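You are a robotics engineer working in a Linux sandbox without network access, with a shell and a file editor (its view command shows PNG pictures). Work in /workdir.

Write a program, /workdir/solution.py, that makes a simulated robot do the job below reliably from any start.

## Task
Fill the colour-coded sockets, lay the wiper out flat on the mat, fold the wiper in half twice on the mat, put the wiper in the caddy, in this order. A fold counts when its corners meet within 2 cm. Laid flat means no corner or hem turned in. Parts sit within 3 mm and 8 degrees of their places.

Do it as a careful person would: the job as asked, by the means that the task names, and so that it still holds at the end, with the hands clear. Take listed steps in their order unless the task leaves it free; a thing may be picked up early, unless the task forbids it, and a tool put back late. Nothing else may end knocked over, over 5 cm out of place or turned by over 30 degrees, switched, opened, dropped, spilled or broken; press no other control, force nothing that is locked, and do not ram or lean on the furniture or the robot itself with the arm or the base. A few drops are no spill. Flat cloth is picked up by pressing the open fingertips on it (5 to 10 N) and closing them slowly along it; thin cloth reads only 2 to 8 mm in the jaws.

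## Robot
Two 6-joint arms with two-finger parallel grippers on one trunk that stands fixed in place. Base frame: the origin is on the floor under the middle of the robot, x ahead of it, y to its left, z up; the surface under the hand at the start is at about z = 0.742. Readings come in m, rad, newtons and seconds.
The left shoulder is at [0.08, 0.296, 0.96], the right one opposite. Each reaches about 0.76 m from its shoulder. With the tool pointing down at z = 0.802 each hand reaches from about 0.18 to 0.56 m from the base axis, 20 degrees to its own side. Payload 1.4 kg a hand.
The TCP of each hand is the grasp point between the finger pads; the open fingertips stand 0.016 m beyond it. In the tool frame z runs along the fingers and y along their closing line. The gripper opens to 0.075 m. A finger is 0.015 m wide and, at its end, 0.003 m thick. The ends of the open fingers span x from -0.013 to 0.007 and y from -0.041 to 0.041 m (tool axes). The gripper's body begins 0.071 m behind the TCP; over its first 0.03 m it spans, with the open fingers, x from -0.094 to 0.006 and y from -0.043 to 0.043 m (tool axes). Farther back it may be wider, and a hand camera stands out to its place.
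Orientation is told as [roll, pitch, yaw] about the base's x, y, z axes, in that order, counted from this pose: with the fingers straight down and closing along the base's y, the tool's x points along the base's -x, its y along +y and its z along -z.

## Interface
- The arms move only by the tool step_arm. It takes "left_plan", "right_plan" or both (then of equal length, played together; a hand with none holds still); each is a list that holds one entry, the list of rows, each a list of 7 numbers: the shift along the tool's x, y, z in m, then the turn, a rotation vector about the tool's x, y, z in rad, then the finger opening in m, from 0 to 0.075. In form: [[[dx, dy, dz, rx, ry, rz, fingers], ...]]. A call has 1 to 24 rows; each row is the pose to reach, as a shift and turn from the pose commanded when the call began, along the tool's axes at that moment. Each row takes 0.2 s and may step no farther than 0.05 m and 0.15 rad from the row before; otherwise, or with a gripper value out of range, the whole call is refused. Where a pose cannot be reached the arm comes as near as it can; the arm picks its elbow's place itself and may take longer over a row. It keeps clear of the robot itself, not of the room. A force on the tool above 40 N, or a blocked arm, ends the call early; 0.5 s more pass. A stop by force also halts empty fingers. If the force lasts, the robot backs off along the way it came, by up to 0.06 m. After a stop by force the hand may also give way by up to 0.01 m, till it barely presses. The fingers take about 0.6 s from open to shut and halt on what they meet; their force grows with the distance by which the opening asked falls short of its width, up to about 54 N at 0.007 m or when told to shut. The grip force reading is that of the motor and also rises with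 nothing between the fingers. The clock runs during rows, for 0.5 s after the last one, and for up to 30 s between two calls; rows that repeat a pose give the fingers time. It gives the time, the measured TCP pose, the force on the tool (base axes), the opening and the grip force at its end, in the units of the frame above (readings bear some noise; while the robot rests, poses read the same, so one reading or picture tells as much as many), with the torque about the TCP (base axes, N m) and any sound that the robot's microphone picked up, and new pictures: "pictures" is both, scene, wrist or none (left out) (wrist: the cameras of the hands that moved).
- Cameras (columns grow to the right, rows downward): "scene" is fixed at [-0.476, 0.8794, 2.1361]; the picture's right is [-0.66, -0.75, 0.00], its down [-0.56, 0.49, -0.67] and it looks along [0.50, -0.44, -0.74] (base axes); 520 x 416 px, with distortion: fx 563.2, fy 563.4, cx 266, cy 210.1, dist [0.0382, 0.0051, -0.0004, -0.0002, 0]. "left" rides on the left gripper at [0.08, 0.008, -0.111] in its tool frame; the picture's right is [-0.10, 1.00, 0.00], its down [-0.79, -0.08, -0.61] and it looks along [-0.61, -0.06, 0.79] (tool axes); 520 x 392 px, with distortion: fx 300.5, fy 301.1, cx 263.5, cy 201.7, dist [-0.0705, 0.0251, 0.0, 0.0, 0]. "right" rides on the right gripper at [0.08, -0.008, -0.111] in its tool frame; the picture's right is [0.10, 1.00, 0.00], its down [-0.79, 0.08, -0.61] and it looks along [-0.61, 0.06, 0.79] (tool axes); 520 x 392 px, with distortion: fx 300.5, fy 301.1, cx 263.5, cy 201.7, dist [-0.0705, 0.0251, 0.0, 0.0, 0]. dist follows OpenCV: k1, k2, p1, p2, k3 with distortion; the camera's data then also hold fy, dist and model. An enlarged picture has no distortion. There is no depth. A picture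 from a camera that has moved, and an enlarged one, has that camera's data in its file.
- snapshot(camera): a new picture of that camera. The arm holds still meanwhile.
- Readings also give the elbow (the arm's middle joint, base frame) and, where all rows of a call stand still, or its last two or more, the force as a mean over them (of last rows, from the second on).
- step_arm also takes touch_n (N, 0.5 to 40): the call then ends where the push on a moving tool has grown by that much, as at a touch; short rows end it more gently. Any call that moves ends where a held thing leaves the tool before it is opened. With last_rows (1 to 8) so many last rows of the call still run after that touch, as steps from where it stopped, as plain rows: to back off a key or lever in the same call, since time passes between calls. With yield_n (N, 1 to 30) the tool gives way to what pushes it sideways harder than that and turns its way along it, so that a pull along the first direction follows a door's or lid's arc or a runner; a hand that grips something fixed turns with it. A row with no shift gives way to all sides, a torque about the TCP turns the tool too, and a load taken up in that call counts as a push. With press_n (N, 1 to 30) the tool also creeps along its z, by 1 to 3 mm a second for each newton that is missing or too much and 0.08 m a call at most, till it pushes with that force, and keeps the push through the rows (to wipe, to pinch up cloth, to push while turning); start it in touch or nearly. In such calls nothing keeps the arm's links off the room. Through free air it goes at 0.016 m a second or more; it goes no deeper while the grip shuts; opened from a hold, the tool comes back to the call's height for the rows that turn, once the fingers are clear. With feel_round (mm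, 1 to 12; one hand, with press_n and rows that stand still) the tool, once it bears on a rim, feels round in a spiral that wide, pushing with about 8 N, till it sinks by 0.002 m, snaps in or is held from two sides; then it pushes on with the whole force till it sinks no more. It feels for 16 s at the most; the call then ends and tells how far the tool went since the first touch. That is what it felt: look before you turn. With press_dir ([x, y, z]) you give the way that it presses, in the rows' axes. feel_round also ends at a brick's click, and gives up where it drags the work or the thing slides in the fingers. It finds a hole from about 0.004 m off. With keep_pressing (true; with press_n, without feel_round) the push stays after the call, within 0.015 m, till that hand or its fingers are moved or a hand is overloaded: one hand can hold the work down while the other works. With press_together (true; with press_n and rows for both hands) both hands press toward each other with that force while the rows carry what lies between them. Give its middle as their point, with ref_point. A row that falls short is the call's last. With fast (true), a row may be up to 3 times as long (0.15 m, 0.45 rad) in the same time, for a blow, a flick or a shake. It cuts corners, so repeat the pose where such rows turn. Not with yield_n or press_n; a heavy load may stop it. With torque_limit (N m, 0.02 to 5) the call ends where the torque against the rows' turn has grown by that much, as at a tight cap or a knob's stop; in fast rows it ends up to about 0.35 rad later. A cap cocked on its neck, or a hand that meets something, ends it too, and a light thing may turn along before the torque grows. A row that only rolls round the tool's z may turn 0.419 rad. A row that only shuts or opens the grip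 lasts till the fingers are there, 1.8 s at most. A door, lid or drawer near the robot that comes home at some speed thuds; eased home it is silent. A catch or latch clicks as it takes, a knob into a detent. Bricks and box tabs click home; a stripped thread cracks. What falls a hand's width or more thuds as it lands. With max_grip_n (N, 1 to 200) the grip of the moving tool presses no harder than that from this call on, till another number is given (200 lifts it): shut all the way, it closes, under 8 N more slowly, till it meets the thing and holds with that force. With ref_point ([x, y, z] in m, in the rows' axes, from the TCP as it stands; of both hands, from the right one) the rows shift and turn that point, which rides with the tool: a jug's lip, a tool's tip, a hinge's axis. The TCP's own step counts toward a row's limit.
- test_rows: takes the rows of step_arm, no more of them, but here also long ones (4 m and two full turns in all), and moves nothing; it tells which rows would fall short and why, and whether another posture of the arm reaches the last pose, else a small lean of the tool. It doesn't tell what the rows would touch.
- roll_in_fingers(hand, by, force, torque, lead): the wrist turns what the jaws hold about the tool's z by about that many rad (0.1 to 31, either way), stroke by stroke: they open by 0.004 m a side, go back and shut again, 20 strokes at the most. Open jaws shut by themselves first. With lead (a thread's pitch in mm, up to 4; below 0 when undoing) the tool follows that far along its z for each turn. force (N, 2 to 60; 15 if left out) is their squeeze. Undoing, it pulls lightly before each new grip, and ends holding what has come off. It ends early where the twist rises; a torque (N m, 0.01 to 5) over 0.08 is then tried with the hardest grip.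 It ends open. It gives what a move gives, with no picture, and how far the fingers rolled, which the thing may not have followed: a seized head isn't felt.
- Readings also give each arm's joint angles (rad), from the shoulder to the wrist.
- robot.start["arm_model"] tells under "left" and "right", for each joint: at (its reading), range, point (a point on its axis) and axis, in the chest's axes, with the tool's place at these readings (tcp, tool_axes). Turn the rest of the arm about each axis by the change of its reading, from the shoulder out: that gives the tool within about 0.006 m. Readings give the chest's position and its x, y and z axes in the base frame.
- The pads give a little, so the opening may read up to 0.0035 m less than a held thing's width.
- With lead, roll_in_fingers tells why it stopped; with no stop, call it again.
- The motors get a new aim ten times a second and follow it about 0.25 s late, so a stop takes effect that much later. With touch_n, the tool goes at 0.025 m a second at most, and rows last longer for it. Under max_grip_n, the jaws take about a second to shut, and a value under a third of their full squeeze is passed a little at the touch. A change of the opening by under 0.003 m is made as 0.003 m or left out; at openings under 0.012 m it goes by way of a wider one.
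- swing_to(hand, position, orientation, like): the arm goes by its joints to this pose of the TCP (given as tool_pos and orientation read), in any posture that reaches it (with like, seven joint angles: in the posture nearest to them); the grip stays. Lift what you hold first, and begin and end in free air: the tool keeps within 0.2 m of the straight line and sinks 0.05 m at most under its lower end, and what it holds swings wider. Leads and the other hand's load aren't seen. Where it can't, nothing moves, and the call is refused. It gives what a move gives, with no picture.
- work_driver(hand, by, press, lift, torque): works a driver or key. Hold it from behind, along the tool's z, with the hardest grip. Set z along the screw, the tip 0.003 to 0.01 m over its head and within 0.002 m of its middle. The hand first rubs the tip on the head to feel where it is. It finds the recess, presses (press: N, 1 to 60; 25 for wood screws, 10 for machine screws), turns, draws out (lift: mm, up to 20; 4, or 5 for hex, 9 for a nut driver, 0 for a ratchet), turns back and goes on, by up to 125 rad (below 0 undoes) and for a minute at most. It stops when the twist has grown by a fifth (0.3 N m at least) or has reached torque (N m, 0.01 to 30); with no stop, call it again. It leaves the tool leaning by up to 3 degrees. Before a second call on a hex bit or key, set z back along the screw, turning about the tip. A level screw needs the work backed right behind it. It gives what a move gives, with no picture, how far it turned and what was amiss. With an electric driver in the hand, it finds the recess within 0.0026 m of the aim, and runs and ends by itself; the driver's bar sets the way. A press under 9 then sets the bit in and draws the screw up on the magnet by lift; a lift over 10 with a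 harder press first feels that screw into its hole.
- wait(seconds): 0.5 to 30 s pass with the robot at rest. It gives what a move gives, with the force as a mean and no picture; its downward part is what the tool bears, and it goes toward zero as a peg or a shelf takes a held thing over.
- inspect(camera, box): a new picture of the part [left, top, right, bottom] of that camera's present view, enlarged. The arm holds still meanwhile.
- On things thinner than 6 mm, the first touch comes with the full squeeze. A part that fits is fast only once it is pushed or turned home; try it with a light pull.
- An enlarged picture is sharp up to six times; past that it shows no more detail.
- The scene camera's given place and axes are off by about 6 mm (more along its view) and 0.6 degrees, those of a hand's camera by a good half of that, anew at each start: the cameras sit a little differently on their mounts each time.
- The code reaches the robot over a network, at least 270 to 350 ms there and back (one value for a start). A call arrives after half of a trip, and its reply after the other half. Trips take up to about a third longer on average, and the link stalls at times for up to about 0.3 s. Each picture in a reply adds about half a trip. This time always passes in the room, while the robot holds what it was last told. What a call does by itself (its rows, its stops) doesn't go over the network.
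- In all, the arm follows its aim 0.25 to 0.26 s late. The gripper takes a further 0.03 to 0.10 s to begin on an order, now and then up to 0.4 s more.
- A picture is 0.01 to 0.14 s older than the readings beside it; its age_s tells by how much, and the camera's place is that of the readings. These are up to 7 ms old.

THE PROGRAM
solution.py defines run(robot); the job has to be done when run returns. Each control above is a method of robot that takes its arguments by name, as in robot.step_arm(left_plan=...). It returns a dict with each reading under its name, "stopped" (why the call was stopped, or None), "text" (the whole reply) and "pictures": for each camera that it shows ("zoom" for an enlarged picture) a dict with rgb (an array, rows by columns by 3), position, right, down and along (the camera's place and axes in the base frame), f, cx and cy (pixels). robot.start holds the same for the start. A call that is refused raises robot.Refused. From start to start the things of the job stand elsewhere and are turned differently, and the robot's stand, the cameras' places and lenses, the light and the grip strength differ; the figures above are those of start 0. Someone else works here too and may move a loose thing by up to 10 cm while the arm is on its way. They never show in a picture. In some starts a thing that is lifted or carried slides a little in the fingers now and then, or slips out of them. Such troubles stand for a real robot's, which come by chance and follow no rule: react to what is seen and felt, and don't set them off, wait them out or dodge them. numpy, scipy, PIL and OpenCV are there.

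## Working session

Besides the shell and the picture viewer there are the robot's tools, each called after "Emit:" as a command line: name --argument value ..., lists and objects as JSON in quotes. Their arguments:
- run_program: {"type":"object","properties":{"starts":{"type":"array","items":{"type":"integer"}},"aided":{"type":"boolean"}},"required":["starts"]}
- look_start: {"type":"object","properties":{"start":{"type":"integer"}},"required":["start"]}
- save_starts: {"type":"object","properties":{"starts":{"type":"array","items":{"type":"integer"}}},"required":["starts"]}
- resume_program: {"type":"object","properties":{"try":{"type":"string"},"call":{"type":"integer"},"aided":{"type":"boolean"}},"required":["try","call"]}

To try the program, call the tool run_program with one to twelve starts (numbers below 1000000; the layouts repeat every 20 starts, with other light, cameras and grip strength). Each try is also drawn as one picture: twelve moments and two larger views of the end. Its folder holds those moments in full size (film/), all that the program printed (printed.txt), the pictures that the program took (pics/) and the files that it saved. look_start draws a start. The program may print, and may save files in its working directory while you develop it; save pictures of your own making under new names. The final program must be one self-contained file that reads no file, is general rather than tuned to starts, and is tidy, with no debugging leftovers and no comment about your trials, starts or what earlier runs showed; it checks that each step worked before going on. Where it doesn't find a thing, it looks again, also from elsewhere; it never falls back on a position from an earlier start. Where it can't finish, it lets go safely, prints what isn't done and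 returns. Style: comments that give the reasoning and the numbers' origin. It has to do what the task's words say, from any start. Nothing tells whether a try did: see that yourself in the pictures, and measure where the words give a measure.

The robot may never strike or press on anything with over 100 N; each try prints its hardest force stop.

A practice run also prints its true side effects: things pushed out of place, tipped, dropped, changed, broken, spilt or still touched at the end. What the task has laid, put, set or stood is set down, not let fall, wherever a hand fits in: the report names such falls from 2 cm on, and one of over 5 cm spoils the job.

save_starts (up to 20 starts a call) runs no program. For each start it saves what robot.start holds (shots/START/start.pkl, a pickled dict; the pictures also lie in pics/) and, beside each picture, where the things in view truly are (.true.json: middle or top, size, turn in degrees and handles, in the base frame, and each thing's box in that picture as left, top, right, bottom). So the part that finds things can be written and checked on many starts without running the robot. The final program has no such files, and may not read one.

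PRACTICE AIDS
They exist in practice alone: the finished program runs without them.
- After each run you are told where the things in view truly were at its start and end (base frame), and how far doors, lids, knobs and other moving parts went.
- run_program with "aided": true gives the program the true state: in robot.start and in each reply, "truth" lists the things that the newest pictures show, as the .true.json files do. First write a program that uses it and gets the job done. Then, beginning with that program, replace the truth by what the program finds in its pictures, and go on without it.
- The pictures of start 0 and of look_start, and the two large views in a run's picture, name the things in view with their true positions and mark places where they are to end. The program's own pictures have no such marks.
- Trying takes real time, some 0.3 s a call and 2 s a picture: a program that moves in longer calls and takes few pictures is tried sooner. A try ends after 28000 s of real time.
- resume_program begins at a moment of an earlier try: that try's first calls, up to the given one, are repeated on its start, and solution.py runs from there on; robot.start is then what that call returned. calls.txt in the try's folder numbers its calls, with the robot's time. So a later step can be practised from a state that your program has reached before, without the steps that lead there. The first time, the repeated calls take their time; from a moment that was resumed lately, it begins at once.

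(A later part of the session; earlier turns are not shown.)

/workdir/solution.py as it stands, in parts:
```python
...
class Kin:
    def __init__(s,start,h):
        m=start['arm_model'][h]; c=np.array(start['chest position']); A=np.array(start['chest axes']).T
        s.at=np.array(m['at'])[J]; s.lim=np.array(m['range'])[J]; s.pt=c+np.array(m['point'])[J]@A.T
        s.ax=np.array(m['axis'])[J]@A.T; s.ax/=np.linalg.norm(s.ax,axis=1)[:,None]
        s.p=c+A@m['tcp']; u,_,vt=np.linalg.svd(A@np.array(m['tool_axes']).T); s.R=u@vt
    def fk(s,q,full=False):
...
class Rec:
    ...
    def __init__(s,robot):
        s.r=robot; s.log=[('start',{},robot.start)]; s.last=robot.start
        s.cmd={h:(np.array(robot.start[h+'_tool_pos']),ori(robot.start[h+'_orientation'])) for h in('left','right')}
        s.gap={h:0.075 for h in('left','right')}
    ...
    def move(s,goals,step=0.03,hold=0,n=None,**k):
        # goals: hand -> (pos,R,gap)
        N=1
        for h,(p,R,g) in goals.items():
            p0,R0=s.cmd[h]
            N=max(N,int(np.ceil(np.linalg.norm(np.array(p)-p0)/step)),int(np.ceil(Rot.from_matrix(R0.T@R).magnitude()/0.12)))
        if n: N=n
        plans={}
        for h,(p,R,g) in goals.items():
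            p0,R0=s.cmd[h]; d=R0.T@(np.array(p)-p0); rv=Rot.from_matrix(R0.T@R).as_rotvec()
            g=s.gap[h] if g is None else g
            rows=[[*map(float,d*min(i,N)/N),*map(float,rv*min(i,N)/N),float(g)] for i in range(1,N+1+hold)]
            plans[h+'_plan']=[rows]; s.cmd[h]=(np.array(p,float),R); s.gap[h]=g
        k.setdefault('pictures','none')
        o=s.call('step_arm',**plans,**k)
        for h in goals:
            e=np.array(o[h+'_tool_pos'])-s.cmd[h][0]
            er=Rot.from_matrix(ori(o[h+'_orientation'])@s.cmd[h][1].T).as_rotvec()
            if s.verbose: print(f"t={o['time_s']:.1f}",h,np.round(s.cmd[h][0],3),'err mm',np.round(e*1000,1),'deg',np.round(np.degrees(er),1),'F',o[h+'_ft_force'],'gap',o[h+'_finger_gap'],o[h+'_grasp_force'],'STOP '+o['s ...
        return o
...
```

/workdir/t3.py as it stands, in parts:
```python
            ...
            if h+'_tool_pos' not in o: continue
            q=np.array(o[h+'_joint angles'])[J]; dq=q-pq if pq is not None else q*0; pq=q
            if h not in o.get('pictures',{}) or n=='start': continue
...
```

```bash
mkdir -p /workdir/src; cd /workdir; cat > src/10_geometry.py <<'E'
import copy

import cv2
import numpy as np
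from scipy import ndimage
from scipy.optimize import least_squares
from scipy.spatial.transform import Rotation

# ---------------------------------------------------------------------------------------------
# Geometry and cameras
# ---------------------------------------------------------------------------------------------

MAT_Z = 0.742                       # the work surface, as given
TABLE_Z = MAT_Z - 0.002             # the mat is 2 mm thick
OPEN = 0.075                        # the widest opening of the fingers
TIP = np.array([0.0, 0.0, 0.016])   # the fingertips in the tool frame; all poses below are theirs
DOWN = np.diag([-1.0, 1.0, -1.0])   # the tool's axes at roll = pitch = yaw = 0
UP = np.array([0.0, 0.0, 1.0])


class Unfinished(Exception):
    """A step can't be done; the text says why."""


def turn(rotvec):
    return Rotation.from_rotvec(rotvec).as_matrix()


def rotvec(matrix):
    return Rotation.from_matrix(matrix).as_rotvec()


def unit(v):
    v = np.asarray(v, float)
    return v / np.linalg.norm(v, axis=-1, keepdims=True)


def dist(a, b):
    return np.linalg.norm(np.asarray(a, float) - b, axis=-1)


def wrap(value, period=2 * np.pi):
    return (value + period / 2) % period - period / 2


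def heading(angle):
    return np.array([np.cos(angle), np.sin(angle)])


def angle_of(v):
    return float(np.arctan2(v[1], v[0]))


def across(v):
    """The plane vector a quarter turn to the left of v."""
    return np.stack([-v[..., 1], v[..., 0]], -1)


def at(xy, z):
    """Plane points with a height added."""
    xy = np.asarray(xy, float)[..., :2]
    return np.concatenate([xy, np.broadcast_to(z, xy.shape[:-1])[..., None]], -1)


def orthonormal(matrix):
    u, _, vt = np.linalg.svd(matrix)
    return u @ vt


def tool(yaw, tilt=0.0, roll=0.0):
    """Tool axes for a hand that faces `yaw`, its fingers leaning that way by `tilt`."""
    return Rotation.from_euler("ZYX", [yaw, -tilt, roll]).as_matrix() @ DOWN


class Camera:
    """A picture together with the pose and lens that took it."""

    def __init__(self, picture):
        self.rgb = picture["rgb"]
        self.p = np.array(picture["position"], float)
        self.R = orthonormal(np.stack([picture["right"], picture["down"], picture["along"]], 1))
        self.f = picture["f"]
        self.K = np.array([[self.f, 0, picture["cx"]], [0, picture.get("fy", self.f), picture["cy"]], [0, 0, 1.0]])
        self.lens = np.array(picture.get("dist", np.zeros(5)), float)

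    def placed(self, p, R):
        other = copy.copy(self)
        other.p, other.R = p, R
        return other

    def nudged(self, step):
        """Shifted by step[:3] and turned by step[3:] about its own place, in base axes."""
        return self.placed(self.p + step[:3], turn(step[3:6]) @ self.R)

    def pixel(self, points):
        q = (np.asarray(points, float) - self.p) @ self.R
        depth = np.maximum(q[..., 2], 1e-4)
        x, y = q[..., 0] / depth, q[..., 1] / depth
        r2 = np.minimum(x * x + y * y, 3.0)     # the lens polynomial means nothing far outside
        k1, k2, p1, p2, k3 = self.lens
        gain = 1 + r2 * (k1 + r2 * (k2 + r2 * k3))
        xd = x * gain + 2 * p1 * x * y + p2 * (r2 + 2 * x * x)
        yd = y * gain + p1 * (r2 + 2 * y * y) + 2 * p2 * x * y
        return np.stack([self.K[0, 0] * xd + self.K[0, 2], self.K[1, 1] * yd + self.K[1, 2]], -1)

    def ray(self, pixels):
        pixels = np.asarray(pixels, float)
        flat = cv2.undistortPoints(pixels.reshape(-1, 1, 2), self.K, self.lens).reshape(pixels.shape)
        return at(flat, 1.0) @ self.R.T

    def on_plane(self, pixels, z):
        d = self.ray(pixels)
        return (self.p + d * ((z - self.p[2]) / np.minimum(d[..., 2], -1e-3))[..., None])[..., :2]

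    def inside(self, pixels, margin=2):
        height, width = self.rgb.shape[:2]
        return ((pixels >= margin) & (pixels <= [width - 1 - margin, height - 1 - margin])).all(-1)

    def sample(self, image, points):
        """Values of an image of this camera where the points appear (0 outside it)."""
        return sample(image, self.pixel(points))


def sample(image, pixels):
    pixels = np.clip(pixels, -10, 1e4)
    rows = [pixels[..., 1], pixels[..., 0]]
    image = np.asarray(image, np.float32)
    if image.ndim == 2:
        return ndimage.map_coordinates(image, rows, order=1)
    return np.stack([ndimage.map_coordinates(image[..., c], rows, order=1) for c in range(image.shape[2])], -1)


def smooth(image, sigma):
    return cv2.GaussianBlur(np.asarray(image, np.float32), (0, 0), sigma)


def disc(radius):
    return cv2.getStructuringElement(cv2.MORPH_ELLIPSE, (2 * radius + 1, 2 * radius + 1))


def opened(mask, radius):
    return cv2.morphologyEx(mask.astype(np.uint8), cv2.MORPH_OPEN, disc(radius)) > 0


def grown(mask, radius):
    return cv2.dilate(mask.astype(np.uint8), disc(radius)) > 0


def plane_grid(centre, half, step):
    """Plane points round a centre; the first index runs along x, the second along y."""
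    axes = [c + np.arange(-h, h + step / 2, step) for c, h in zip(centre, np.broadcast_to(half, 2))]
    return np.stack(np.meshgrid(*axes, indexing="ij"), -1)
E
cat > src/20_arm.py <<'E'


# ---------------------------------------------------------------------------------------------
# The arms: joint model, calibration and motion
# ---------------------------------------------------------------------------------------------

JOINTS = [0, 1, 3, 4, 5, 6]     # of the seven angles read, the third belongs to no joint
DEG = np.pi / 180

# What is unknown of an arm, as (typical value, spread); both come from fitting this model to
# pictures of the mat's grid.  The wrist's zero points are by far the largest part.
ERRORS = np.array(
    [(0, s * DEG) for s in (0.7, 0.7, 0.7, 4, 2, 3)]                    # 0-5   joint zeros
    + [(0, s) for s in (0.02, 0.015, 0.004)]                            # 6-8   place of the arm's foot
    + [(0, 0.4 * DEG), (-0.9 * DEG, 0.3 * DEG)]                         # 9-10  lean of that foot
    + [(0, s) for s in (0.003, 0.003, 0.005)]                           # 11-13 camera on its mount
    + [(0, 0.3 * DEG)] * 3                                              # 14-16 turn of that camera
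    + [(0.33 * DEG, 0.15 * DEG)] * 2                                    # 17-18 wrist sag per N m
    + [(0.16 * DEG, 0.06 * DEG)])                                       # 19    half the gears' play
APEX = np.array([0.0065, 0.0, 0.0148])  # midway between the fingers' corners that the camera sees outermost
APEX_SPAN = 0.078                       # their distance: the opening and one finger's thickness


class Arm:
    """Turns what one arm reads into where its hand truly is, and back."""

    def __init__(self, start, name):
        self.name = name
        self.side = 1 if name == "left" else -1
        model = start["arm_model"][name]
        origin, axes = np.array(start["chest position"]), np.array(start["chest axes"]).T
        self.home = np.array(model["at"])[JOINTS]
        self.limits = np.array(model["range"])[JOINTS]
        self.pivots = origin + np.array(model["point"])[JOINTS] @ axes.T
        self.axes = unit(np.array(model["axis"])[JOINTS] @ axes.T)
        self.home_R = orthonormal(axes @ np.array(model["tool_axes"]).T)
        self.home_p = origin + axes @ model["tcp"] + self.home_R @ TIP
        self.foot = self.pivots[0, :2]

        self.errors = ERRORS[:, 0].copy()
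        self.sightings = []         # (joint angles, their last directions, camera as read, camera as seen)
        self.apex_rays = None       # directions of the open fingertips in the camera's frame
        self.fingers = None         # the pixels that the open gripper hides
        self.q = self.home
        self.way = np.zeros(6)
        self.read(start)
        self.command = self.read_p, self.read_R
        self.gap = OPEN
        camera = Camera(start["pictures"][name])
        self.lens = camera
        self.mount_p = self.read_R.T @ (camera.p - self.read_p)
        self.mount_R = self.read_R.T @ camera.R

    def read(self, reply):
        def value(key):
            return np.array(reply[f"{self.name}_{key}"], float)

        q = value("joint angles")[JOINTS]
        self.way = np.clip(self.way + (q - self.q) / 0.003, -1, 1)     # the play is crossed in about 0.006 rad
        self.q = q
        self.read_R = Rotation.from_euler("xyz", value("orientation")).as_matrix() @ DOWN
        self.read_p = value("tool_pos") + self.read_R @ TIP
        self.force = value("ft_force")
        self.width = float(value("finger_gap"))

    def chain(self, q):
        """Fingertip pose, joint axes and joint points at the angles q (which may be stacked)."""
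        R, t = np.eye(3), np.zeros(3)
        axes, pivots = [], []
        for j in range(6):
            axes.append(np.broadcast_to(R @ self.axes[j], q.shape[:-1] + (3,)))
            pivots.append(np.broadcast_to(R @ self.pivots[j] + t, q.shape[:-1] + (3,)))
            R = R @ turn((q[..., j, None] - self.home[j]) * self.axes[j])
            t = pivots[-1] - R @ self.pivots[j]
        return R @ self.home_p + t, R @ self.home_R, np.stack(axes, -2), np.stack(pivots, -2)

    def correct(self, p, R, q, way=0.0, errors=None):
        """The true fingertip pose for a pose read at the angles q."""
        e = self.errors if errors is None else errors
        p0, R0, axes, pivots = self.chain(q)
        # The hand's weight (about 0.7 kg, 0.1 m behind the tips, and two 0.4 kg motors) bends the
        # wrist and, where it outweighs friction, settles which side of its play a joint rests on.
        arm = 0.7 * ((p0 + R0 @ [-0.04, 0, -0.106])[..., None, :] - pivots)
        arm[..., 3, :] += 0.4 * (pivots[..., 4, :] + pivots[..., 5, :] - 2 * pivots[..., 3, :])
        arm[..., 4, :] += 0.4 * (pivots[..., 5, :] - pivots[..., 4, :])
        load = (np.cross(arm, -9.81 * UP) * axes).sum(-1) * [1, 0, 0, 1, 1, 1]
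        play = e[19] * np.tanh((load - 0.05 * way) / 0.04) * [1, 0, 0, 1, 1, 1]
        p1, R1, _, _ = self.chain(q + e[:6] + load * [0, 0, 0, e[17], e[18], 0] + play)
        lean = turn([e[9], e[10], 0])
        change = lean @ R1 @ np.swapaxes(R0, -1, -2)
        p1 = self.pivots[0] + (p1 - self.pivots[0]) @ lean.T + e[6:9]
        return p1 + (change @ (p - p0)[..., None])[..., 0], change @ R

    @property
    def pose(self):
        return self.correct(self.read_p, self.read_R, self.q, self.way)

    def mount(self, errors=None):
        """The camera's true place and axes in the fingertips' frame."""
        e = self.errors if errors is None else errors
        return self.mount_p + e[11:14], turn(e[14:17]) @ self.mount_R

    def camera_at(self, p, R, camera=None):
        """This hand's camera with the fingertips truly at the given pose."""
        mount_p, mount_R = self.mount()
        return (camera or self.lens).placed(p + R @ mount_p, R @ mount_R)

    def pose_of(self, camera):
        """The fingertip pose that goes with a true pose of this hand's camera."""
        mount_p, mount_R = self.mount()
        R = camera.R @ mount_R.T
        return camera.p - R @ mount_p, R

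    def true_camera(self, picture):
        camera = Camera(picture)
        R = camera.R @ self.mount_R.T
        p = camera.p - R @ self.mount_p
        true = self.camera_at(*self.correct(p, R, self.q, self.way), camera)
        true.reading = self.q, self.way, p, R
        return true

    def learn(self, seen):
        """Refits the errors with one more picture whose true pose is known."""
        self.sightings.append((*seen.reading, seen.p, seen.R))
        self.refit()

    def refit(self):
        q, way, p, R, seen_p, seen_R = map(np.array, zip(*self.sightings))

        def misfit(scaled, trust):
            e = ERRORS[:, 0] + scaled * ERRORS[:, 1]
            true_p, true_R = self.correct(p, R, q, way, e)
            mount_p, mount_R = self.mount(e)
            # A grid picture gives the camera's pose to about 0.5 mm and 0.1 degrees.
            each = np.hstack([(true_p + true_R @ mount_p - seen_p) / 0.0005,
                              rotvec(true_R @ mount_R @ np.swapaxes(seen_R, 1, 2)) / (0.1 * DEG)])
            rest = [scaled]
            if self.apex_rays is not None:
                rays = self.apex_rays @ mount_R.T
                rays = rays / rays[:, 2:]
                apex = mount_p + rays.mean(0) * APEX_SPAN / abs(rays[1, 1] - rays[0, 1])
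                rest.append((apex - (APEX - TIP)) / [0.0005, 0.0004, 0.0008])
            return np.concatenate([(each * trust[:, None]).ravel(), *rest])

        scaled, trust = (self.errors - ERRORS[:, 0]) / ERRORS[:, 1], np.ones(len(q))
        for _ in range(3):      # pictures that disagree with the others count for less each round
            scaled = least_squares(misfit, scaled, args=(trust,), max_nfev=4).x
            each = misfit(scaled, np.ones(len(q)))[:6 * len(q)].reshape(-1, 6)
            trust = 1 / np.sqrt(1 + (each ** 2).mean(1) / 4)
        self.errors = ERRORS[:, 0] + scaled * ERRORS[:, 1]

    def solve(self, p, R, q=None):
        """Joint angles, as read, that truly put the fingertips at the pose; None if out of reach."""
        q = self.q if q is None else q
        for _ in range(25):
            p0, R0, axes, pivots = self.chain(q)
            p1, R1 = self.correct(p0, R0, q)
            miss = np.r_[p - p1, 0.2 * rotvec(R @ R1.T)]        # 0.2 m: about the hand's length
            if np.linalg.norm(miss) < 1e-4:
                return q
            jacobian = np.vstack([np.cross(axes, p0 - pivots).T, 0.2 * axes.T])
            step = np.linalg.solve(jacobian.T @ jacobian + 1e-5 * np.eye(6), jacobian.T @ miss)
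            moved = np.clip(q + step * min(1, 0.5 / np.abs(step).max()), *self.limits.T)
            moved[2] = max(moved[2], 0.3)       # the elbow is straight at about 0.24 rad; stay above it
            if np.abs(moved - q).max() < 1e-5:
                break
            q = moved
        return None

    def ease(self, p, R):
        """How far (rad) the pose keeps every joint from its end and the elbow from straight."""
        q = self.solve(p, R, self.home)
        if q is None:
            return -1.0
        return min((q - self.limits[:, 0]).min(), (self.limits[:, 1] - q).min(), (q[2] - 0.45) / 2)

    def outward(self, point):
        """The direction in which the arm points when it reaches for a point."""
        return angle_of(np.asarray(point)[:2] - self.foot)


class Rig:
    """Both arms and the robot's calls, in true coordinates."""

    def __init__(self, robot):
        self.robot = robot
        self.left, self.right = self.arms = Arm(robot.start, "left"), Arm(robot.start, "right")
        self.scene = Camera(robot.start["pictures"]["scene"])
        self.mat = None             # the mat's middle, once it is found

    def step(self, rows, **options):
        """One call of step_arm; `rows` maps each arm that moves to its rows."""
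        plans = {f"{arm.name}_plan": [[[float(v) for v in row] for row in plan]] for arm, plan in rows.items()}
        reply = self.robot.step_arm(**plans, pictures="none", **options)
        for arm in self.arms:
            arm.read(reply)
        for arm, plan in rows.items():
            arm.gap = float(plan[-1][6])
        return reply

    def follow(self, paths, **options):
        """Runs each arm through its list of (place, axes, opening), all lists equally long.

        Returns why the robot stopped early, or None.
        """
        aims = {}
        for arm, path in paths.items():
            q, aims[arm] = arm.q, []
            for p, R, gap in path:
                q = arm.solve(p, R, q)
                if q is None:
                    raise Unfinished(f"the {arm.name} hand can't reach {np.round(p, 3)}")
                aims[arm].append((*arm.chain(q)[:2], gap))
        for first in range(0, len(path), 24):
            rows = {}
            for arm, plan in aims.items():
                p0, R0 = arm.command
                rows[arm] = [[*(R0.T @ (p - R @ TIP - p0 + R0 @ TIP)), *rotvec(R0.T @ R), gap]
                             for p, R, gap in plan[first:first + 24]]
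            reply = self.step(rows, **options)
            stopped = reply["stopped"] or ("a row fell short" if "short" in reply["text"] else None)
            for arm, plan in aims.items():
                arm.command = plan[first:first + 24][-1][:2]
                if stopped:     # the robot then takes the place reached as its command
                    arm.command = arm.read_p, arm.read_R
            if stopped:
                return stopped
        return None

    def line(self, goals, pace=0.04, hold=0):
        """Straight paths from the commanded poses to the goals, in rows of at most `pace` m."""
        starts, count = {}, 1
        for arm, (p, R, _) in goals.items():
            q = arm.solve(*arm.correct(*arm.command, arm.q))
            starts[arm] = p0, R0 = arm.correct(*arm.command, arm.q if q is None else q)
            count = max(count, dist(p, p0) / pace, np.linalg.norm(rotvec(R0.T @ R)) / min(0.12, 6 * pace))
        shares = np.r_[np.linspace(0, 1, int(np.ceil(count)) + 1)[1:], np.ones(hold)]
        paths = {}
        for arm, (p, R, gap) in goals.items():
            p0, R0 = starts[arm]
            paths[arm] = [(p0 + s * (p - p0), R0 @ turn(s * rotvec(R0.T @ R)), arm.gap if gap is None else gap)
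                          for s in shares]
        return paths

    def move(self, goals, pace=0.04, hold=0, **options):
        """Moves arms straight to their (place, axes, opening); an opening of None stays."""
        return self.follow(self.line(goals, pace, hold), **options)

    def fly(self, goals, pace=0.04, hold=0, **options):
        """A move that ends in free air, and must not be stopped."""
        stopped = self.move(goals, pace, hold, **options)
        if stopped:
            raise Unfinished(f"a move was cut short: {stopped}")
        for arm in goals:
            # Friction leaves a free hand within 4 mm of its command.  If it is farther off, it is
            # the command that has moved, as it does under a press.
            if dist(arm.command[0], arm.read_p) > 0.006:
                arm.command = arm.read_p, arm.read_R

    def grip(self, openings, rows=3, **options):
        """Sets the fingers without moving the arms."""
        return self.step({arm: [[0] * 6 + [gap]] * rows for arm, gap in openings.items()}, **options)

    def look(self, arm, box=None):
        """A picture from a hand, enlarged to `box` if given, with the camera's true pose."""
        if box is None:
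            return arm.true_camera(self.robot.snapshot(camera=arm.name)["pictures"][arm.name])
        return arm.true_camera(self.robot.inspect(camera=arm.name, box=[int(v) for v in box])["pictures"]["zoom"])
E
cat > src/30_mat.py <<'E'


# ---------------------------------------------------------------------------------------------
# The mat: its printed grid is the ruler by which both arms are calibrated
# ---------------------------------------------------------------------------------------------

MAT_HALF = np.array([0.235, 0.21])      # 9 by 8 cells and a border of 1 cm
CELL = 0.05
GRID_PHASE = np.array([CELL / 2, 0.0])  # with 9 cells along x, the middle lies between two lines


def mat_colour(rgb, strict=1.15):
    red, green, blue = np.moveaxis(np.asarray(rgb, np.float32), -1, 0)
    return (green > strict * red + 3) & (blue > (0.5 + strict / 2) * red + 3) & (green > 0.8 * blue)


def table_colour(rgb):
    red, green, blue = np.moveaxis(np.asarray(rgb, np.float32), -1, 0)
    return (red > 1.1 * blue) & (green > 1.03 * blue) & (green > 0.7 * red) & (red > 0.95 * green) & (red > 80)


def grid_line_pixels(rgb):
    """Sub-pixel points on the mat's thin bright lines, and the lines' directions there."""
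    grey = smooth(rgb[..., :2].mean(-1), 1.2)
    gx, gy = cv2.Sobel(grey, -1, 1, 0) / 8, cv2.Sobel(grey, -1, 0, 1) / 8
    xx, yy, xy = (cv2.Sobel(grey, -1, *order) / 4 for order in ((2, 0), (0, 2), (1, 1)))
    bend = (xx + yy) / 2 - np.hypot((xx - yy) / 2, xy)          # strongly negative across a bright line
    normal = 0.5 * np.arctan2(2 * xy, xx - yy) + np.pi / 2
    nx, ny = np.cos(normal), np.sin(normal)
    crest = -(gx * nx + gy * ny) / np.minimum(bend, -1e-3)
    good = ~grown(~mat_colour(cv2.medianBlur(rgb, 11)), 1) & (bend < -1.2)
    good &= np.maximum(np.abs(crest * nx), np.abs(crest * ny)) < 0.55
    good[:3] = good[-3:] = good[:, :3] = good[:, -3:] = False
    v, u = np.nonzero(good)
    return np.stack([u + (crest * nx)[good], v + (crest * ny)[good]], 1), np.stack([-ny[good], nx[good]], 1)


def fit_grid(camera, middle):
    """The camera as the grid shows it, given the mat's middle; None if too little grid is seen.

    The grid repeats, so the place returned is the fitting one nearest to the camera's given place.
    """
    pixels, tangents = grid_line_pixels(camera.rgb)
    if len(pixels) < 400:
        return None
    rays = unit(camera.ray(pixels))
    normals = unit(np.cross(rays, camera.ray(pixels + tangents)))
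    fixed = (np.abs(normals[:, 0]) < np.abs(normals[:, 1])).astype(int)    # the coordinate a line holds fixed

    # The turn first: each straight piece spans a plane with the camera that must hold the x or y axis.
    usable = np.abs(normals[:, :2]).min(1) < 0.3
    cells = np.round(pixels).astype(int)
    planes, runs, weights, straight = [], [], [], np.zeros(len(pixels), bool)
    for axis in (0, 1):
        chosen = np.nonzero(usable & (fixed == axis))[0]
        mask = np.zeros(camera.rgb.shape[:2], np.uint8)
        mask[cells[chosen, 1], cells[chosen, 0]] = 1
        pieces = cv2.connectedComponents(mask)[1][cells[chosen, 1], cells[chosen, 0]]
        for piece in np.nonzero(np.bincount(pieces) >= 12)[0]:
            members = chosen[pieces == piece]
            _, spread, vt = np.linalg.svd(rays[members], full_matrices=False)
            if spread[2] / np.sqrt(len(members)) < 0.5 / camera.f:
                planes.append(vt[2])
                runs.append(1 - axis)
                weights.append(min(len(members), 50) / 30)
                straight[members] = True
    if min(runs.count(0), runs.count(1)) < 6:
        return None
    planes, w = np.array(planes), np.zeros(3)
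    for scale in (0.05, 0.01):
        w = least_squares(lambda w: (planes @ turn(w).T)[np.arange(len(runs)), runs] * weights, w,
                          loss="cauchy", f_scale=scale).x

    # Then the height at which the lines fall 5 cm apart, and their phase.
    keep = straight & ((rays @ turn(w).T)[:, 2] < -0.3)
    pixels, tangents, rays, fixed = pixels[keep], tangents[keep], rays[keep], fixed[keep]
    each = np.arange(len(rays))

    def slope(w, rays):
        d = rays @ turn(w).T
        return (d[:, :2] / -d[:, 2:])[each, fixed]

    s = slope(w, rays)
    heights = camera.p[2] - MAT_Z + np.arange(-0.025, 0.025, 0.001)
    waves = np.exp(2j * np.pi * heights[:, None] * s / CELL) / (1 + s * s)
    sums = np.stack([waves[:, fixed == axis].sum(1) for axis in (0, 1)], 1)
    best = np.abs(sums).sum(1).argmax()
    origin = middle + GRID_PHASE
    shift = wrap(origin - np.angle(sums[best]) / (2 * np.pi) * CELL - camera.p[:2], CELL)
    step = np.r_[shift, MAT_Z + heights[best] - camera.p[2], w]

    # Last, all six together, on distances in pixels.
    per_pixel = heights[best] * np.abs(slope(w, camera.ray(pixels + across(tangents))) - s) + 1e-5

    def misfit(step):
        p = camera.p + step[:3]
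        return wrap((p[:2] - origin)[fixed] + (p[2] - MAT_Z) * slope(step[3:], rays), CELL) / per_pixel

    for scale in (2.0, 0.5):
        step = least_squares(misfit, step, loss="cauchy", f_scale=scale, x_scale=0.01).x
    good = np.abs(misfit(step)) < 1
    p = camera.p + step[:3]
    lines = np.round(((p[:2] - origin)[fixed] + (p[2] - MAT_Z) * slope(step[3:], rays)) / CELL)
    counts = [np.unique(lines[good & (fixed == axis)], return_counts=True)[1] for axis in (0, 1)]
    if good.mean() < 0.85 or min((c > 25).sum() for c in counts) < 3:
        return None
    return camera.nudged(step)


def mat_evidence(cameras, middle):
    """By how many whole cells the mat's middle is off, judged from where mat and bare table are seen."""
    points = plane_grid(middle, MAT_HALF + 3 * CELL, 0.005)
    votes = np.zeros(points.shape[:2])
    for camera in cameras:
        rgb = cv2.medianBlur(camera.rgb, 5)
        votes += camera.sample(mat_colour(rgb, 1.3).astype(float) - table_colour(rgb), at(points, MAT_Z))
    shifts = plane_grid((0, 0), 3 * CELL, CELL).reshape(-1, 2)
    scores = [votes[(np.abs(points - middle - shift) < MAT_HALF).all(-1)].sum() for shift in shifts]
    return shifts[np.argmax(scores)]


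def find_fingertips(rig, arm):
    """Measures where the camera sees its own fingertips: they are what changes when the hand shuts."""
    spread = np.array([[0, -APEX_SPAN / 2, 0], [0, APEX_SPAN / 2, 0]])
    tips = arm.camera_at(np.zeros(3), np.eye(3)).pixel(APEX - TIP + spread)
    box = np.r_[tips.mean(0) - [108, 81], tips.mean(0) + [108, 81]]
    wide = rig.look(arm, box)
    rig.grip({arm: 0.02})
    narrow = rig.look(arm, box)
    rig.grip({arm: OPEN}, rows=1)
    change = np.linalg.norm(smooth(wide.rgb, 1) - smooth(narrow.rgb, 1), axis=-1)
    found = []
    for u, v in np.round(arm.camera_at(np.zeros(3), np.eye(3), wide).pixel(APEX - TIP + spread)).astype(int):
        # The mount is off by up to 6 mm, which is 30 enlarged pixels.
        left, top = max(u - 45, 0), max(v - 45, 0)
        window = change[top:v + 70, left:u + 45]
        level = max(12, 0.5 * min(np.percentile(window, 92), 90))
        pieces = ndimage.label(opened(window > level, 2))[0]
        rows, columns = np.nonzero((pieces > 0) & (pieces == np.bincount(pieces[-1], minlength=2)[1:].argmax() + 1))
        if len(rows) < 200 or rows.min() < 5:
            return
        found.append([left + columns[rows < rows.min() + 5].mean(), top + rows.min() - 0.5])
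    rays = wide.ray(found) @ wide.R
    # On a gripper the two tips lie on the closing line; anything else is a misreading.
    line = unit(rays @ arm.mount()[1].T)
    if abs(line[0, 0] / line[0, 2] - line[1, 0] / line[1, 2]) < 0.015:
        arm.apex_rays = rays


def park(rig, *arms):
    """Takes hands up and out to their own sides, where they hide nothing and are in nobody's way."""
    rig.fly({arm: (np.array([0.27, 0.42 * arm.side, 0.93]), tool(0), None) for arm in arms})


def calibrate(rig):
    """Finds the mat and, from pictures of its grid, the errors of both arms and their cameras."""
    park(rig, *rig.arms)
    scene = Camera(rig.robot.snapshot(camera="scene")["pictures"]["scene"])
    points = plane_grid((0.45, 0.0), (0.4, 0.6), 0.01)
    seen = opened(scene.sample(mat_colour(cv2.medianBlur(scene.rgb, 5), 1.3), at(points, MAT_Z)) > 0.5, 2)
    # If the scene camera can't see it, the first views are aimed at the table ahead.
    middle = np.percentile(points[seen], [3, 97], axis=0).mean(0) if seen.sum() > 200 else np.array([0.45, 0.0])

    # Ahead, to the arm's side, height, yaw toward the other side, tilt and roll: views that turn
    # each wrist joint both ways.  The later ones stand in for views that show too little grid.
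    views = [(-0.17, 0.04, 0.94, 0.3, 0.0, 0.0), (-0.03, 0.10, 0.88, 0.7, 0.45, 0.0),
             (-0.08, 0.06, 0.87, 1.45, 0.15, 0.15), (-0.16, -0.02, 0.87, 1.0, -0.1, -0.2),
             (-0.17, 0.12, 0.86, -0.2, 0.15, 0.15), (-0.11, 0.08, 0.87, 0.6, 0.0, 0.0),
             (-0.14, 0.0, 0.92, 0.8, 0.1, 0.0), (-0.2, 0.1, 0.9, 0.3, 0.2, -0.1), (-0.1, 0.14, 0.9, 1.1, 0.2, 0.0)]
    for arm in (rig.right, rig.left):
        cameras = []
        for ahead, aside, z, yaw, tilt, roll in views:
            p = at(middle + [ahead, aside * arm.side], z)
            R = tool(-yaw * arm.side, tilt, roll * arm.side)
            p[0] = max(p[0], 0.27)      # keeps the camera off the robot's own deck
            if arm.ease(p, R) < 0.05:
                continue
            rig.fly({arm: (p, R, OPEN)}, hold=1)
            camera = rig.look(arm)
            seen = fit_grid(camera, middle)
            if seen is None:
                continue
            if not cameras:
                # The first view settles which cell is which.  For the first arm it also places the
                # mat, and with that the frame in which everything else is measured.
                if rig.mat is None:
                    middle = middle - (seen.p - camera.p)[:2]
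                    seen = seen.placed(at(camera.p, seen.p[2]), seen.R)
                    middle = rig.mat = middle + mat_evidence([seen], middle)
                else:
                    seen = seen.placed(seen.p - at(mat_evidence([seen], middle), 0), seen.R)
            cameras.append(seen)
            arm.learn(seen)
            if len(cameras) >= 6:
                find_fingertips(rig, arm)
                if arm.apex_rays is not None:
                    break
        if len(cameras) < 4 or np.any(np.abs(mat_evidence(cameras, middle)) > CELL / 2):
            raise Unfinished(f"the {arm.name} camera can't make out the mat's grid")
        arm.refit()
        park(rig, arm)
E
cat > dev.py <<'E'


# ======================= DEV =======================
import pickle, time as _time, traceback
np.set_printoptions(linewidth=200, suppress=True, precision=4)
class Tap:
    def __init__(s, robot): s._r=robot; s.start=robot.start; s.Refused=robot.Refused; s.log=[('start',{},robot.start)]; s.truth={}; s._t(robot.start)
    def _t(s,o):
        for t in o.get('truth',[]) or []: s.truth[t['name']+('_top' if 'top' in t else '')]=t
    def __getattr__(s,n):
        def f(**k):
            o=getattr(s._r,n)(**k); s.log.append((n,k,o)); s._t(o); return o
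        return f
def dev_save(rig,name):
    r=rig.robot; rig.robot=None; 
    d={k:v for k,v in rig.__dict__.items() if k not in('left','right','arms','scene')}
    d['_arms']=[{k:v for k,v in a.__dict__.items() if k!='lens'} for a in rig.arms]
    pickle.dump((d,r.start),open(name,'wb')); rig.robot=r
def dev_load(tap,name):
    d,start=pickle.load(open(name,'rb')); now=tap.start; tap.start=start; rig=Rig(tap)
    for a,x in zip(rig.arms,d.pop('_arms')): a.__dict__.update(x)
    d.pop('robot'); rig.__dict__.update(d); return rig
def variant():
    n=int(open('/workdir/tmp/variant').read()); open('/workdir/tmp/variant','w').write(str(n+1)); print('variant',n); return n
def peek(rig,c=None,half=0.3):
    c=at(rig.mat+[-0.05,0],0.75) if c is None else c; p=rig.scene; u,v=p.pixel(c); w=p.f*half/((c-p.p)@p.R[:,2])
    rig.robot.inspect(camera='scene',box=[int(max(u-w,0)),int(max(v-0.8*w,0)),int(min(u+w,520)),int(min(v+0.8*w,416))])
    t=rig.robot.truth.get('wiper')
    if t:
        W=np.array(t['own_corners']); return W[:,:2]-rig.robot.truth['mat_top']['top'][:2]+rig.mat
def tell(rig,tag):
    peek(rig); t=rig.robot.truth['wiper']; W=np.array(t['own_corners'])
    print(tag,'call',len(rig.robot.log)-1,np.round(W*1000).astype(int).tolist(),t['top_z'],t['lies_open'],'gaps',[round(a.width*1000,1) for a in rig.arms])
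def run(robot):
    tap=Tap(robot)
    try: experiment(tap)
    except Exception: traceback.print_exc(limit=-3)
    finally: pickle.dump(tap.log,open('log.pkl','wb'))
E
cat > mk.sh <<'E'
#!/bin/bash
# mk.sh exp.py -> solution.py with the dev harness ; lib.py for offline use
cat src/[1-8]*.py > lib.py
cat lib.py dev.py $1 > solution.py
python3 -m py_compile solution.py
E
chmod +x mk.sh
cat > e1.py <<'E'
def experiment(tap):
    rig=Rig(tap); t=_time.process_time()
    calibrate(rig)
    print('cpu',_time.process_time()-t,'mat',rig.mat,tap.truth['mat_top']['top'],'calls',len(tap.log)-1)
    for a in rig.arms: print(a.name,len(a.sightings),a.apex_rays is not None,np.round(a.errors[:6]/DEG,2),np.round(a.errors[6:9]*1000,1),np.round(a.errors[11:14]*1000,1),np.round(a.errors[14:17]/DEG,2))
    dev_save(rig,'state.pkl')
E
./mk.sh e1.py
```

```text
(no output)
```

Emit:
run_program --starts '[8,12,4]' --aided true

```text
start 8: the program ran to its end; ended at 46 s after 28 calls; force stops 0; side effects: none; picture: runs/007_start8/film.png
truly, at the start (base frame, m): oil dropper middle [0.349, 0.432, 0.782], turned 120.0 degrees; tip brush middle [0.327, 0.147, 0.776], turned -83.0 degrees; green gauge middle [0.431, 0.418, 0.773], turned 163.0 degrees; red gauge middle [0.324, 0.371, 0.773], turned 39.0 degrees; wax stick middle [0.345, 0.293, 0.771], turned -27.0 degrees; wiper middle [0.506, -0.387, 0.742], its own corners [[0.34, -0.255, 0.744], [0.339, -0.522, 0.742], [0.676, -0.524, 0.741], [0.674, -0.246, 0.743]], 99% lying open; mat top [0.52, -0.12, 0.742], turned -90.0 degrees; caddy top [0.588, 0.225, 0.744], turned -90.0 degrees; caddy middle [0.56, 0.225, 0.752], turned -90.0 degrees
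truly, at the end (base frame, m): oil dropper middle [0.349, 0.432, 0.782], turned 120.0 degrees; tip brush middle [0.327, 0.147, 0.776], turned -83.0 degrees; green gauge middle [0.431, 0.418, 0.773], turned 163.0 degrees; red gauge middle [0.324, 0.371, 0.773], turned 39.0 degrees; wiper middle [0.506, -0.387, 0.742], its own corners [[0.34, -0.255, 0.744], [0.339, -0.522, 0.742], [0.676, -0.524, 0.741], [0.674, -0.246, 0.743]], 99% lying open; mat top [0.52, -0.12, 0.742], turned -90.0 degrees; caddy middle [0.56, 0.225, 0.752], turned -90.0 degrees
cpu 2.165120787 mat [ 0.5249 -0.1224] [0.52, -0.12, 0.742] calls 28
left 4 False [-0.12  0.65  0.2  -2.57 -0.02  2.93] [-4.3 -1.7 -0.9] [ 0.4  0.5 -0.8] [-0.19  0.04 -0.04]
right 6 True [-0.11  0.55  0.18 -5.28 -0.11 -1.84] [-15.6  -0.8   1.6] [-1.3 -1.8  0.2] [-0.2  -0.14 -0.06]

start 12: the program ran to its end; ended at 58 s after 36 calls; force stops 0; side effects: none; picture: runs/007_start12/film.png
truly, at the start (base frame, m): oil dropper middle [0.37, 0.428, 0.782], turned -7.0 degrees; tip brush middle [0.31, 0.383, 0.776], turned -170.0 degrees; green gauge middle [0.318, 0.448, 0.773], turned -103.0 degrees; red gauge middle [0.246, 0.38, 0.773], turned 104.0 degrees; wax stick middle [0.295, 0.314, 0.771], turned -47.0 degrees; wiper middle [0.513, -0.455, 0.741], its own corners [[0.334, -0.343, 0.742], [0.362, -0.609, 0.742], [0.698, -0.572, 0.741], [0.663, -0.296, 0.741]], 99% lying open; mat top [0.47, -0.07, 0.742], turned -90.0 degrees; caddy top [0.538, 0.275, 0.744], turned -90.0 degrees; caddy middle [0.51, 0.275, 0.752], turned -90.0 degrees
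truly, at the end (base frame, m): oil dropper middle [0.37, 0.428, 0.782], turned -7.0 degrees; tip brush middle [0.31, 0.383, 0.776], turned -170.0 degrees; green gauge middle [0.318, 0.448, 0.773], turned -103.0 degrees; red gauge middle [0.246, 0.38, 0.773], turned 104.0 degrees; wax stick middle [0.295, 0.314, 0.771], turned -47.0 degrees; wiper middle [0.513, -0.455, 0.741], its own corners [[0.334, -0.343, 0.742], [0.362, -0.609, 0.742], [0.698, -0.572, 0.741], [0.663, -0.296, 0.741]], 99% lying open; mat top [0.47, -0.07, 0.742], turned -90.0 degrees; caddy middle [0.51, 0.275, 0.752], turned -90.0 degrees
cpu 2.509764803 mat [ 0.459  -0.0646] [0.47, -0.07, 0.742] calls 36
left 6 True [-0.74  0.65  0.13 -3.95 -1.7   0.67] [-26.5   6.8   2. ] [ 0.3 -0.7 -2.3] [-0.03 -0.36 -0.04]
right 6 True [-0.39  0.64  0.6   3.93 -2.03  0.88] [ 9.8  1.7 -2.3] [  2.7  -0.  -10.3] [-0.17 -0.06 -0.07]

start 4: the program ran to its end; ended at 49 s after 30 calls; force stops 0; side effects: none; picture: runs/007_start4/film.png
truly, at the start (base frame, m): oil dropper middle [0.351, 0.219, 0.782], turned -93.0 degrees; tip brush middle [0.422, 0.38, 0.776], turned -21.0 degrees; green gauge middle [0.35, 0.3, 0.773], turned 33.0 degrees; red gauge middle [0.314, 0.163, 0.773], turned -167.0 degrees; wax stick middle [0.316, 0.418, 0.771], turned 86.0 degrees; wiper middle [0.536, -0.504, 0.741], its own corners [[0.338, -0.429, 0.742], [0.418, -0.684, 0.742], [0.74, -0.583, 0.741], [0.652, -0.319, 0.743]], 99% lying open; mat top [0.52, -0.12, 0.742], turned -90.0 degrees; caddy top [0.588, 0.225, 0.744], turned -90.0 degrees; caddy middle [0.56, 0.225, 0.752], turned -90.0 degrees
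truly, at the end (base frame, m): oil dropper middle [0.351, 0.219, 0.782], turned -93.0 degrees; tip brush middle [0.422, 0.38, 0.776], turned -21.0 degrees; green gauge middle [0.35, 0.3, 0.773], turned 33.0 degrees; red gauge middle [0.314, 0.163, 0.773], turned -167.0 degrees; wax stick middle [0.316, 0.418, 0.771], turned 86.0 degrees; wiper middle [0.536, -0.504, 0.741], its own corners [[0.338, -0.429, 0.742], [0.418, -0.684, 0.742], [0.74, -0.583, 0.741], [0.652, -0.319, 0.743]], 99% lying open; mat top [0.52, -0.12, 0.742], turned -90.0 degrees; caddy top [0.588, 0.225, 0.744], turned -90.0 degrees; caddy middle [0.56, 0.225, 0.752], turned -90.0 degrees
cpu 2.346968541 mat [ 0.5226 -0.1187] [0.52, -0.12, 0.742] calls 30
left 5 False [0.85 1.12 0.02 3.03 1.96 0.87] [19.2  2.9 -1.9] [ 1.5 -3.6 -1.5] [0.03 0.03 0.07]
right 6 True [ 0.63  0.33  0.31 -1.77  1.81 -0.94] [-2.5  3.3 -1.3] [ 2.7 -4.1 -4.5] [-0.07 -0.27 -0.05]
```

```bash
cd /workdir; cat > t6.py <<'E'
from lib import *; import pickle
np.set_printoptions(linewidth=200,suppress=True,precision=3)
X=[];Y=[]
for s in (8,12,15):
    L=pickle.load(open(f'runs/006_start{s}/log.pkl','rb'))
    for h in('left','right'):
        a=Arm(L[0][2],h); a.errors[:]=0; p,R=a.read_p-a.read_R@TIP,a.read_R
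        for n,k,o in L[1:]:
            if h+'_plan' not in k: continue
            if o['stopped']: break
            r=np.array(k[h+'_plan'][0][-1]); p=p+R@r[:3]; R=R@turn(r[3:6]); a.read(o)
            p0,R0,ax,pv=a.chain(a.q); Jm=np.vstack([np.cross(ax,p0-R0@TIP-pv).T,ax.T])
            dq=np.linalg.solve(Jm,np.r_[a.read_p-a.read_R@TIP-p,rotvec(a.read_R@R.T)])
            X.append(dq); Y.append(Jm.T@np.r_[a.force,o[h+'_torque']])
X=np.array(X);Y=np.array(Y)
print(len(X),'dq sd',X.std(0),'tau sd',Y.std(0)); print('K',(X*Y).sum(0)/(X*X).sum(0),[round(np.corrcoef(X[:,j],Y[:,j])[0,1],2) for j in range(6)])
E
python3 t6.py
```

```text
159 dq sd [0.004 0.009 0.015 0.011 0.006 0.005] tau sd [0.234 0.34  0.671 0.524 0.094 0.07 ]
K [  0.343 -12.088  12.973  -8.927   1.154   3.83 ] [np.float64(0.01), np.float64(-0.33), np.float64(0.27), np.float64(-0.13), np.float64(0.11), np.float64(0.3)]
```

```bash
cd /workdir; python3 - <<'E'
s=open('src/30_mat.py').read()
s=s.replace("""            p[0] = max(p[0], 0.27)      # keeps the camera off the robot's own deck
            if arm.ease(p, R) < 0.05:
                continue
""","""            for _ in range(8):          # a view that is out of reach is taken from nearer by
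                if arm.ease(p, R) < 0.05:
                    p[:2] -= 0.015 * heading(arm.outward(p))
            p[0] = max(p[0], 0.27)      # keeps the camera off the robot's own deck
            if arm.ease(p, R) < 0.02:
                continue
""")
open('src/30_mat.py','w').write(s)
E
cat > e1.py <<'E'
def experiment(tap):
    rig=Rig(tap)
    calibrate(rig); D=[]
    for arm,xy,yaw,tilt in ((rig.right,(0.42,-0.05),0.6,0),(rig.right,(0.55,-0.1),0.4,0.55),(rig.right,(0.3,-0.1),-0.5,0.3),(rig.right,(0.45,-0.1),1.5,0.4)):
        R=tool(yaw,tilt); rig.fly({arm:(at(xy,0.80),R,0.03)}); rig.fly({arm:(at(xy,0.755),R,0.03)},pace=0.02)
        for d in (-0.004,0.002,0.006,0.012,0.018):
            rig.move({arm:(at(xy,MAT_Z-d),R,0.03)},pace=0.005,hold=3); o=tap.log[-1][2]
            qc=arm.solve(at(xy,MAT_Z-d),R); p0,R0,ax,pv=arm.chain(arm.q); Jm=np.vstack([np.cross(ax,p0-R0@TIP-pv).T,ax.T])
            F=o['right_mean force']; tau=Jm.T@np.r_[F,o['right_torque']]; D.append((arm.q-qc,tau))
            print(d,np.round((arm.pose[0]-at(xy,MAT_Z))*1000,1),F,np.round(arm.q-qc,3),np.round(tau,2))
        rig.fly({arm:(at(xy,0.80),R,0.03)})
    X,Y=np.array(D).transpose(1,0,2); print((X*Y).sum(0)/(X*X).sum(0))
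E
./mk.sh e1.py
```

```text
(no output)
```

Emit:
run_program --starts '[0]' --aided true

```text
start 0: the program ran to its end; ended at 114 s after 68 calls; force stops 0; side effects: none; picture: runs/008_start0/film.png
truly, at the start (base frame, m): oil dropper middle [0.234, 0.334, 0.782], turned 131.0 degrees; tip brush middle [0.233, 0.413, 0.776], turned 118.0 degrees; green gauge middle [0.215, 0.179, 0.773], turned -56.0 degrees; red gauge middle [0.249, 0.243, 0.773], turned -59.0 degrees; wax stick middle [0.323, 0.478, 0.771], turned -139.0 degrees; wiper middle [0.451, -0.362, 0.742], its own corners [[0.273, -0.248, 0.744], [0.298, -0.513, 0.742], [0.635, -0.481, 0.741], [0.603, -0.205, 0.743]], 99% lying open; mat top [0.42, -0.07, 0.742], turned -90.0 degrees; caddy top [0.488, 0.275, 0.744], turned -90.0 degrees; caddy middle [0.46, 0.275, 0.752], turned -90.0 degrees
truly, at the end (base frame, m): oil dropper middle [0.234, 0.334, 0.782], turned 131.0 degrees; tip brush middle [0.233, 0.413, 0.776], turned 118.0 degrees; green gauge middle [0.215, 0.179, 0.773], turned -56.0 degrees; red gauge middle [0.249, 0.243, 0.773], turned -59.0 degrees; wax stick middle [0.323, 0.478, 0.771], turned -139.0 degrees; wiper middle [0.451, -0.362, 0.742], its own corners [[0.273, -0.248, 0.744], [0.298, -0.513, 0.742], [0.635, -0.481, 0.741], [0.603, -0.205, 0.743]], 99% lying open; mat top [0.42, -0.07, 0.742], turned -90.0 degrees; caddy top [0.488, 0.275, 0.744], turned -90.0 degrees; caddy middle [0.46, 0.275, 0.752], turned -90.0 degrees; leaflet middle [0.769, 0.01, 0.873], turned -90.0 degrees
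 7.9] [0.81, 0.41, 0.47] [-0.002 -0.007 -0.005  0.007 -0.    -0.   ] [-0.08 -0.4  -0.41 -0.22  0.03  0.01]
0.002 [ 2.6 -0.1  1.7] [-0.11, -0.64, 1.52] [-0.    -0.003 -0.01   0.006 -0.    -0.   ] [-0.18 -0.52 -0.11  0.2   0.05 -0.04]
0.006 [2.6 0.  1.5] [0.78, 0.02, 3.67] [-0.    -0.011 -0.012  0.014  0.002 -0.001] [-0.2  -1.66 -0.9   0.03  0.02 -0.01]
0.012 [2.6 0.  1.3] [0.57, 0.1, 5.54] [-0.    -0.022 -0.014  0.029  0.002 -0.001] [-0.1  -2.39 -1.18  0.17 -0.07 -0.02]
0.018 [ 2.6 -0.1  0.8] [0.0, -0.24, 7.8] [-0.001 -0.033 -0.017  0.043  0.002 -0.001] [-0.11 -3.19 -1.37  0.45 -0.1   0.01]
-0.004 [0.9 1.8 8.1] [0.06, 0.07, 0.61] [ 0.001 -0.006 -0.004  0.003  0.001  0.001] [ 0.   -0.34 -0.23 -0.09  0.02  0.01]
0.002 [0.  1.9 5.2] [-2.74, -1.37, 3.99] [ 0.001 -0.013 -0.007  0.017  0.001  0.001] [-0.08 -1.37 -0.04  0.37 -0.05  0.01]
0.006 [0.  1.8 5.1] [-2.66, -1.35, 5.24] [ 0.001 -0.022 -0.008  0.027  0.001  0.001] [-0.08 -1.93 -0.36  0.32 -0.04  0.  ]
0.012 [0.  1.9 4.7] [-4.7, -2.39, 8.28] [ 0.001 -0.035 -0.01   0.042  0.001  0.001] [-0.14 -3.01 -0.43  0.56 -0.04 -0.01]
0.018 [-0.1  1.5  4.4] [-6.74, -3.31, 10.38] [ 0.001 -0.049 -0.011  0.056 -0.001  0.001] [-0.19 -3.56 -0.19  0.94 -0.03  0.02]
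-0.004 [-0.7  1.3  5. ] [-0.32, -0.46, 0.43] [ 0.003 -0.003 -0.003  0.003  0.001  0.006] [-0.07 -0.02  0.16  0.13  0.02  0.  ]
0.002 [0.3 1.4 1.3] [-0.37, -0.21, 3.53] [ 0.005 -0.009 -0.006  0.01   0.001  0.006] [ 0.04 -0.89 -0.37  0.13 -0.02 -0.04]
0.006 [0.2 1.5 1.2] [-0.86, -0.57, 6.8] [ 0.005 -0.022 -0.009  0.025  0.001  0.006] [ 0.04 -1.66 -0.61  0.32  0.05 -0.07]
0.012 [0.3 1.4 0.9] [-2.41, -1.3, 11.93] [ 0.005 -0.039 -0.012  0.048  0.001  0.001] [ 0.17 -2.72 -0.66  0.8  -0.   -0.14]
0.018 [0.1 1.5 0.7] [-2.63, -1.94, 16.68] [ 0.004 -0.056 -0.015  0.07   0.001  0.003] [-0.02 -3.97 -1.19  0.93  0.07 -0.09]
-0.004 [0.6 1.1 7.4] [0.21, 0.26, 0.25] [ 0.001 -0.005 -0.004  0.004  0.002  0.004] [ 0.01 -0.17 -0.18 -0.09 -0.02  0.03]
0.002 [0.6 0.8 3.3] [-1.5, -0.72, 3.06] [ 0.001 -0.01  -0.008  0.015  0.002  0.004] [ 0.07 -0.95 -0.07  0.31 -0.03  0.  ]
0.006 [0.5 1.  3.2] [-1.7, -1.06, 4.92] [ 0.001 -0.019 -0.01   0.026  0.002  0.004] [-0.03 -1.61 -0.33  0.39 -0.07  0.04]
0.012 [0.4 1.  2.9] [-2.14, -1.58, 8.2] [ 0.001 -0.033 -0.011  0.041  0.002  0.004] [-0.08 -2.84 -0.83  0.47 -0.09  0.  ]
0.018 [0.7 1.  2.9] [-3.59, -1.81, 9.84] [ 0.001 -0.045 -0.014  0.057 -0.     0.004] [ 0.01 -3.3  -0.71  0.71 -0.13  0.14]
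[  6.7139  78.9687  58.3151  13.3224 -18.5291  -0.525 ]
```

```bash
cd /workdir; python3 - <<'E'
s=open('src/20_arm.py').read()
s=s.replace('''APEX = np''','''STIFFNESS = np.array([80, 80, 80, 12, 12, 12])   # N m per rad, from pressing on the mat
APEX = np''',1)
s=s.replace('''        """Runs each arm through its list of (place, axes, opening), all lists equally long.

        Returns''','''        """Runs each arm through its list of (place, axes, opening), all lists equally long.

        A fourth entry, if there is one, is a force (N) with which the tips are to press down there.
        Returns''')
s=s.replace('''            for p, R, gap in path:
''','''            for p, R, gap, *press in path:
''')
s=s.replace('''                aims[arm].append((*arm.chain(q)[:2], gap))
''','''                aims[arm].append((*arm.chain(q + arm.strain(q, sum(press)))[:2], gap))
''')
s=s.replace('''    def ease(self''','''    def strain(self, q, force):
        """By how much the soft joints must be commanded past q to press straight down with a force."""
        p, _, axes, pivots = self.chain(q)
        return -force * np.cross(axes, p - pivots)[:, 2] / STIFFNESS

    def ease(self''')
open('src/20_arm.py','w').write(s)
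E
cat > ecloth.py <<'E'
def ground(R,z=MAT_Z):
    return z+0.001+0.007*abs(R[2,0])
def pinch(rig,goals,g0=0.03,force=7,n=8):
    rig.fly({a:(at(xy,0.80),R,g0) for a,(xy,R) in goals.items()})
    rig.fly({a:(at(xy,ground(R)+0.006),R,g0) for a,(xy,R) in goals.items()},pace=0.015)
    P={}
    for a,(xy,R) in goals.items():
        p=at(xy+0.7*(xy-a.pose[0][:2]),ground(R))
        P[a]=[(p,R,g0,force*s) for s in (0,0.3,0.6,1,1)]+[(p,R,g,force) for g in np.linspace(g0,0,n+1)[1:]]+[(p,R,0,force)]*4+[(p,R,0,force*s) for s in (0.5,0)]
    print('pinch',rig.follow(P),[(np.round((a.pose[0]-at(xy,MAT_Z))*1000,1),a.width) for a,(xy,R) in goals.items()])
def snaps(rig):
    for a in rig.arms: rig.look(a)
E
cat ecloth.py > e1.py; cat >> e1.py <<'E'
def experiment(tap):
    rig=Rig(tap)
    calibrate(rig)
    W=peek(rig,at(rig.mat+[0,-0.3],0.75)); r=rig.right
    u=unit(W[3]-W[0]); a=(W[0]+W[3])/2-0.025*across(u); R=tool(angle_of(u))
    pinch(rig,{r:(a,R)},0.03); tell(rig,'pinched')
    b=rig.mat+[-0.235+0.02+0.17,0.16]
    rig.fly({r:(at(a,0.757),R,0)},pace=0.01)
    rig.fly({r:(at(b-[0,0.17],0.757),tool(0),0)},pace=0.015)
    rig.fly({r:(at(b,0.757),tool(0),0)},pace=0.015)
    rig.fly({r:(at(b,0.746),tool(0),0)},pace=0.015)
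    rig.grip({r:0.03}); rig.fly({r:(at(b,0.8),tool(0),0.03)},pace=0.015)
    rig.fly({r:(at(rig.mat+[-0.15,0],0.95),tool(0),OPEN)}); rig.look(r)
    park(rig,r); tell(rig,'laid')
    dev_save(rig,'state.pkl')
E
./mk.sh e1.py
```

```text
(no output)
```

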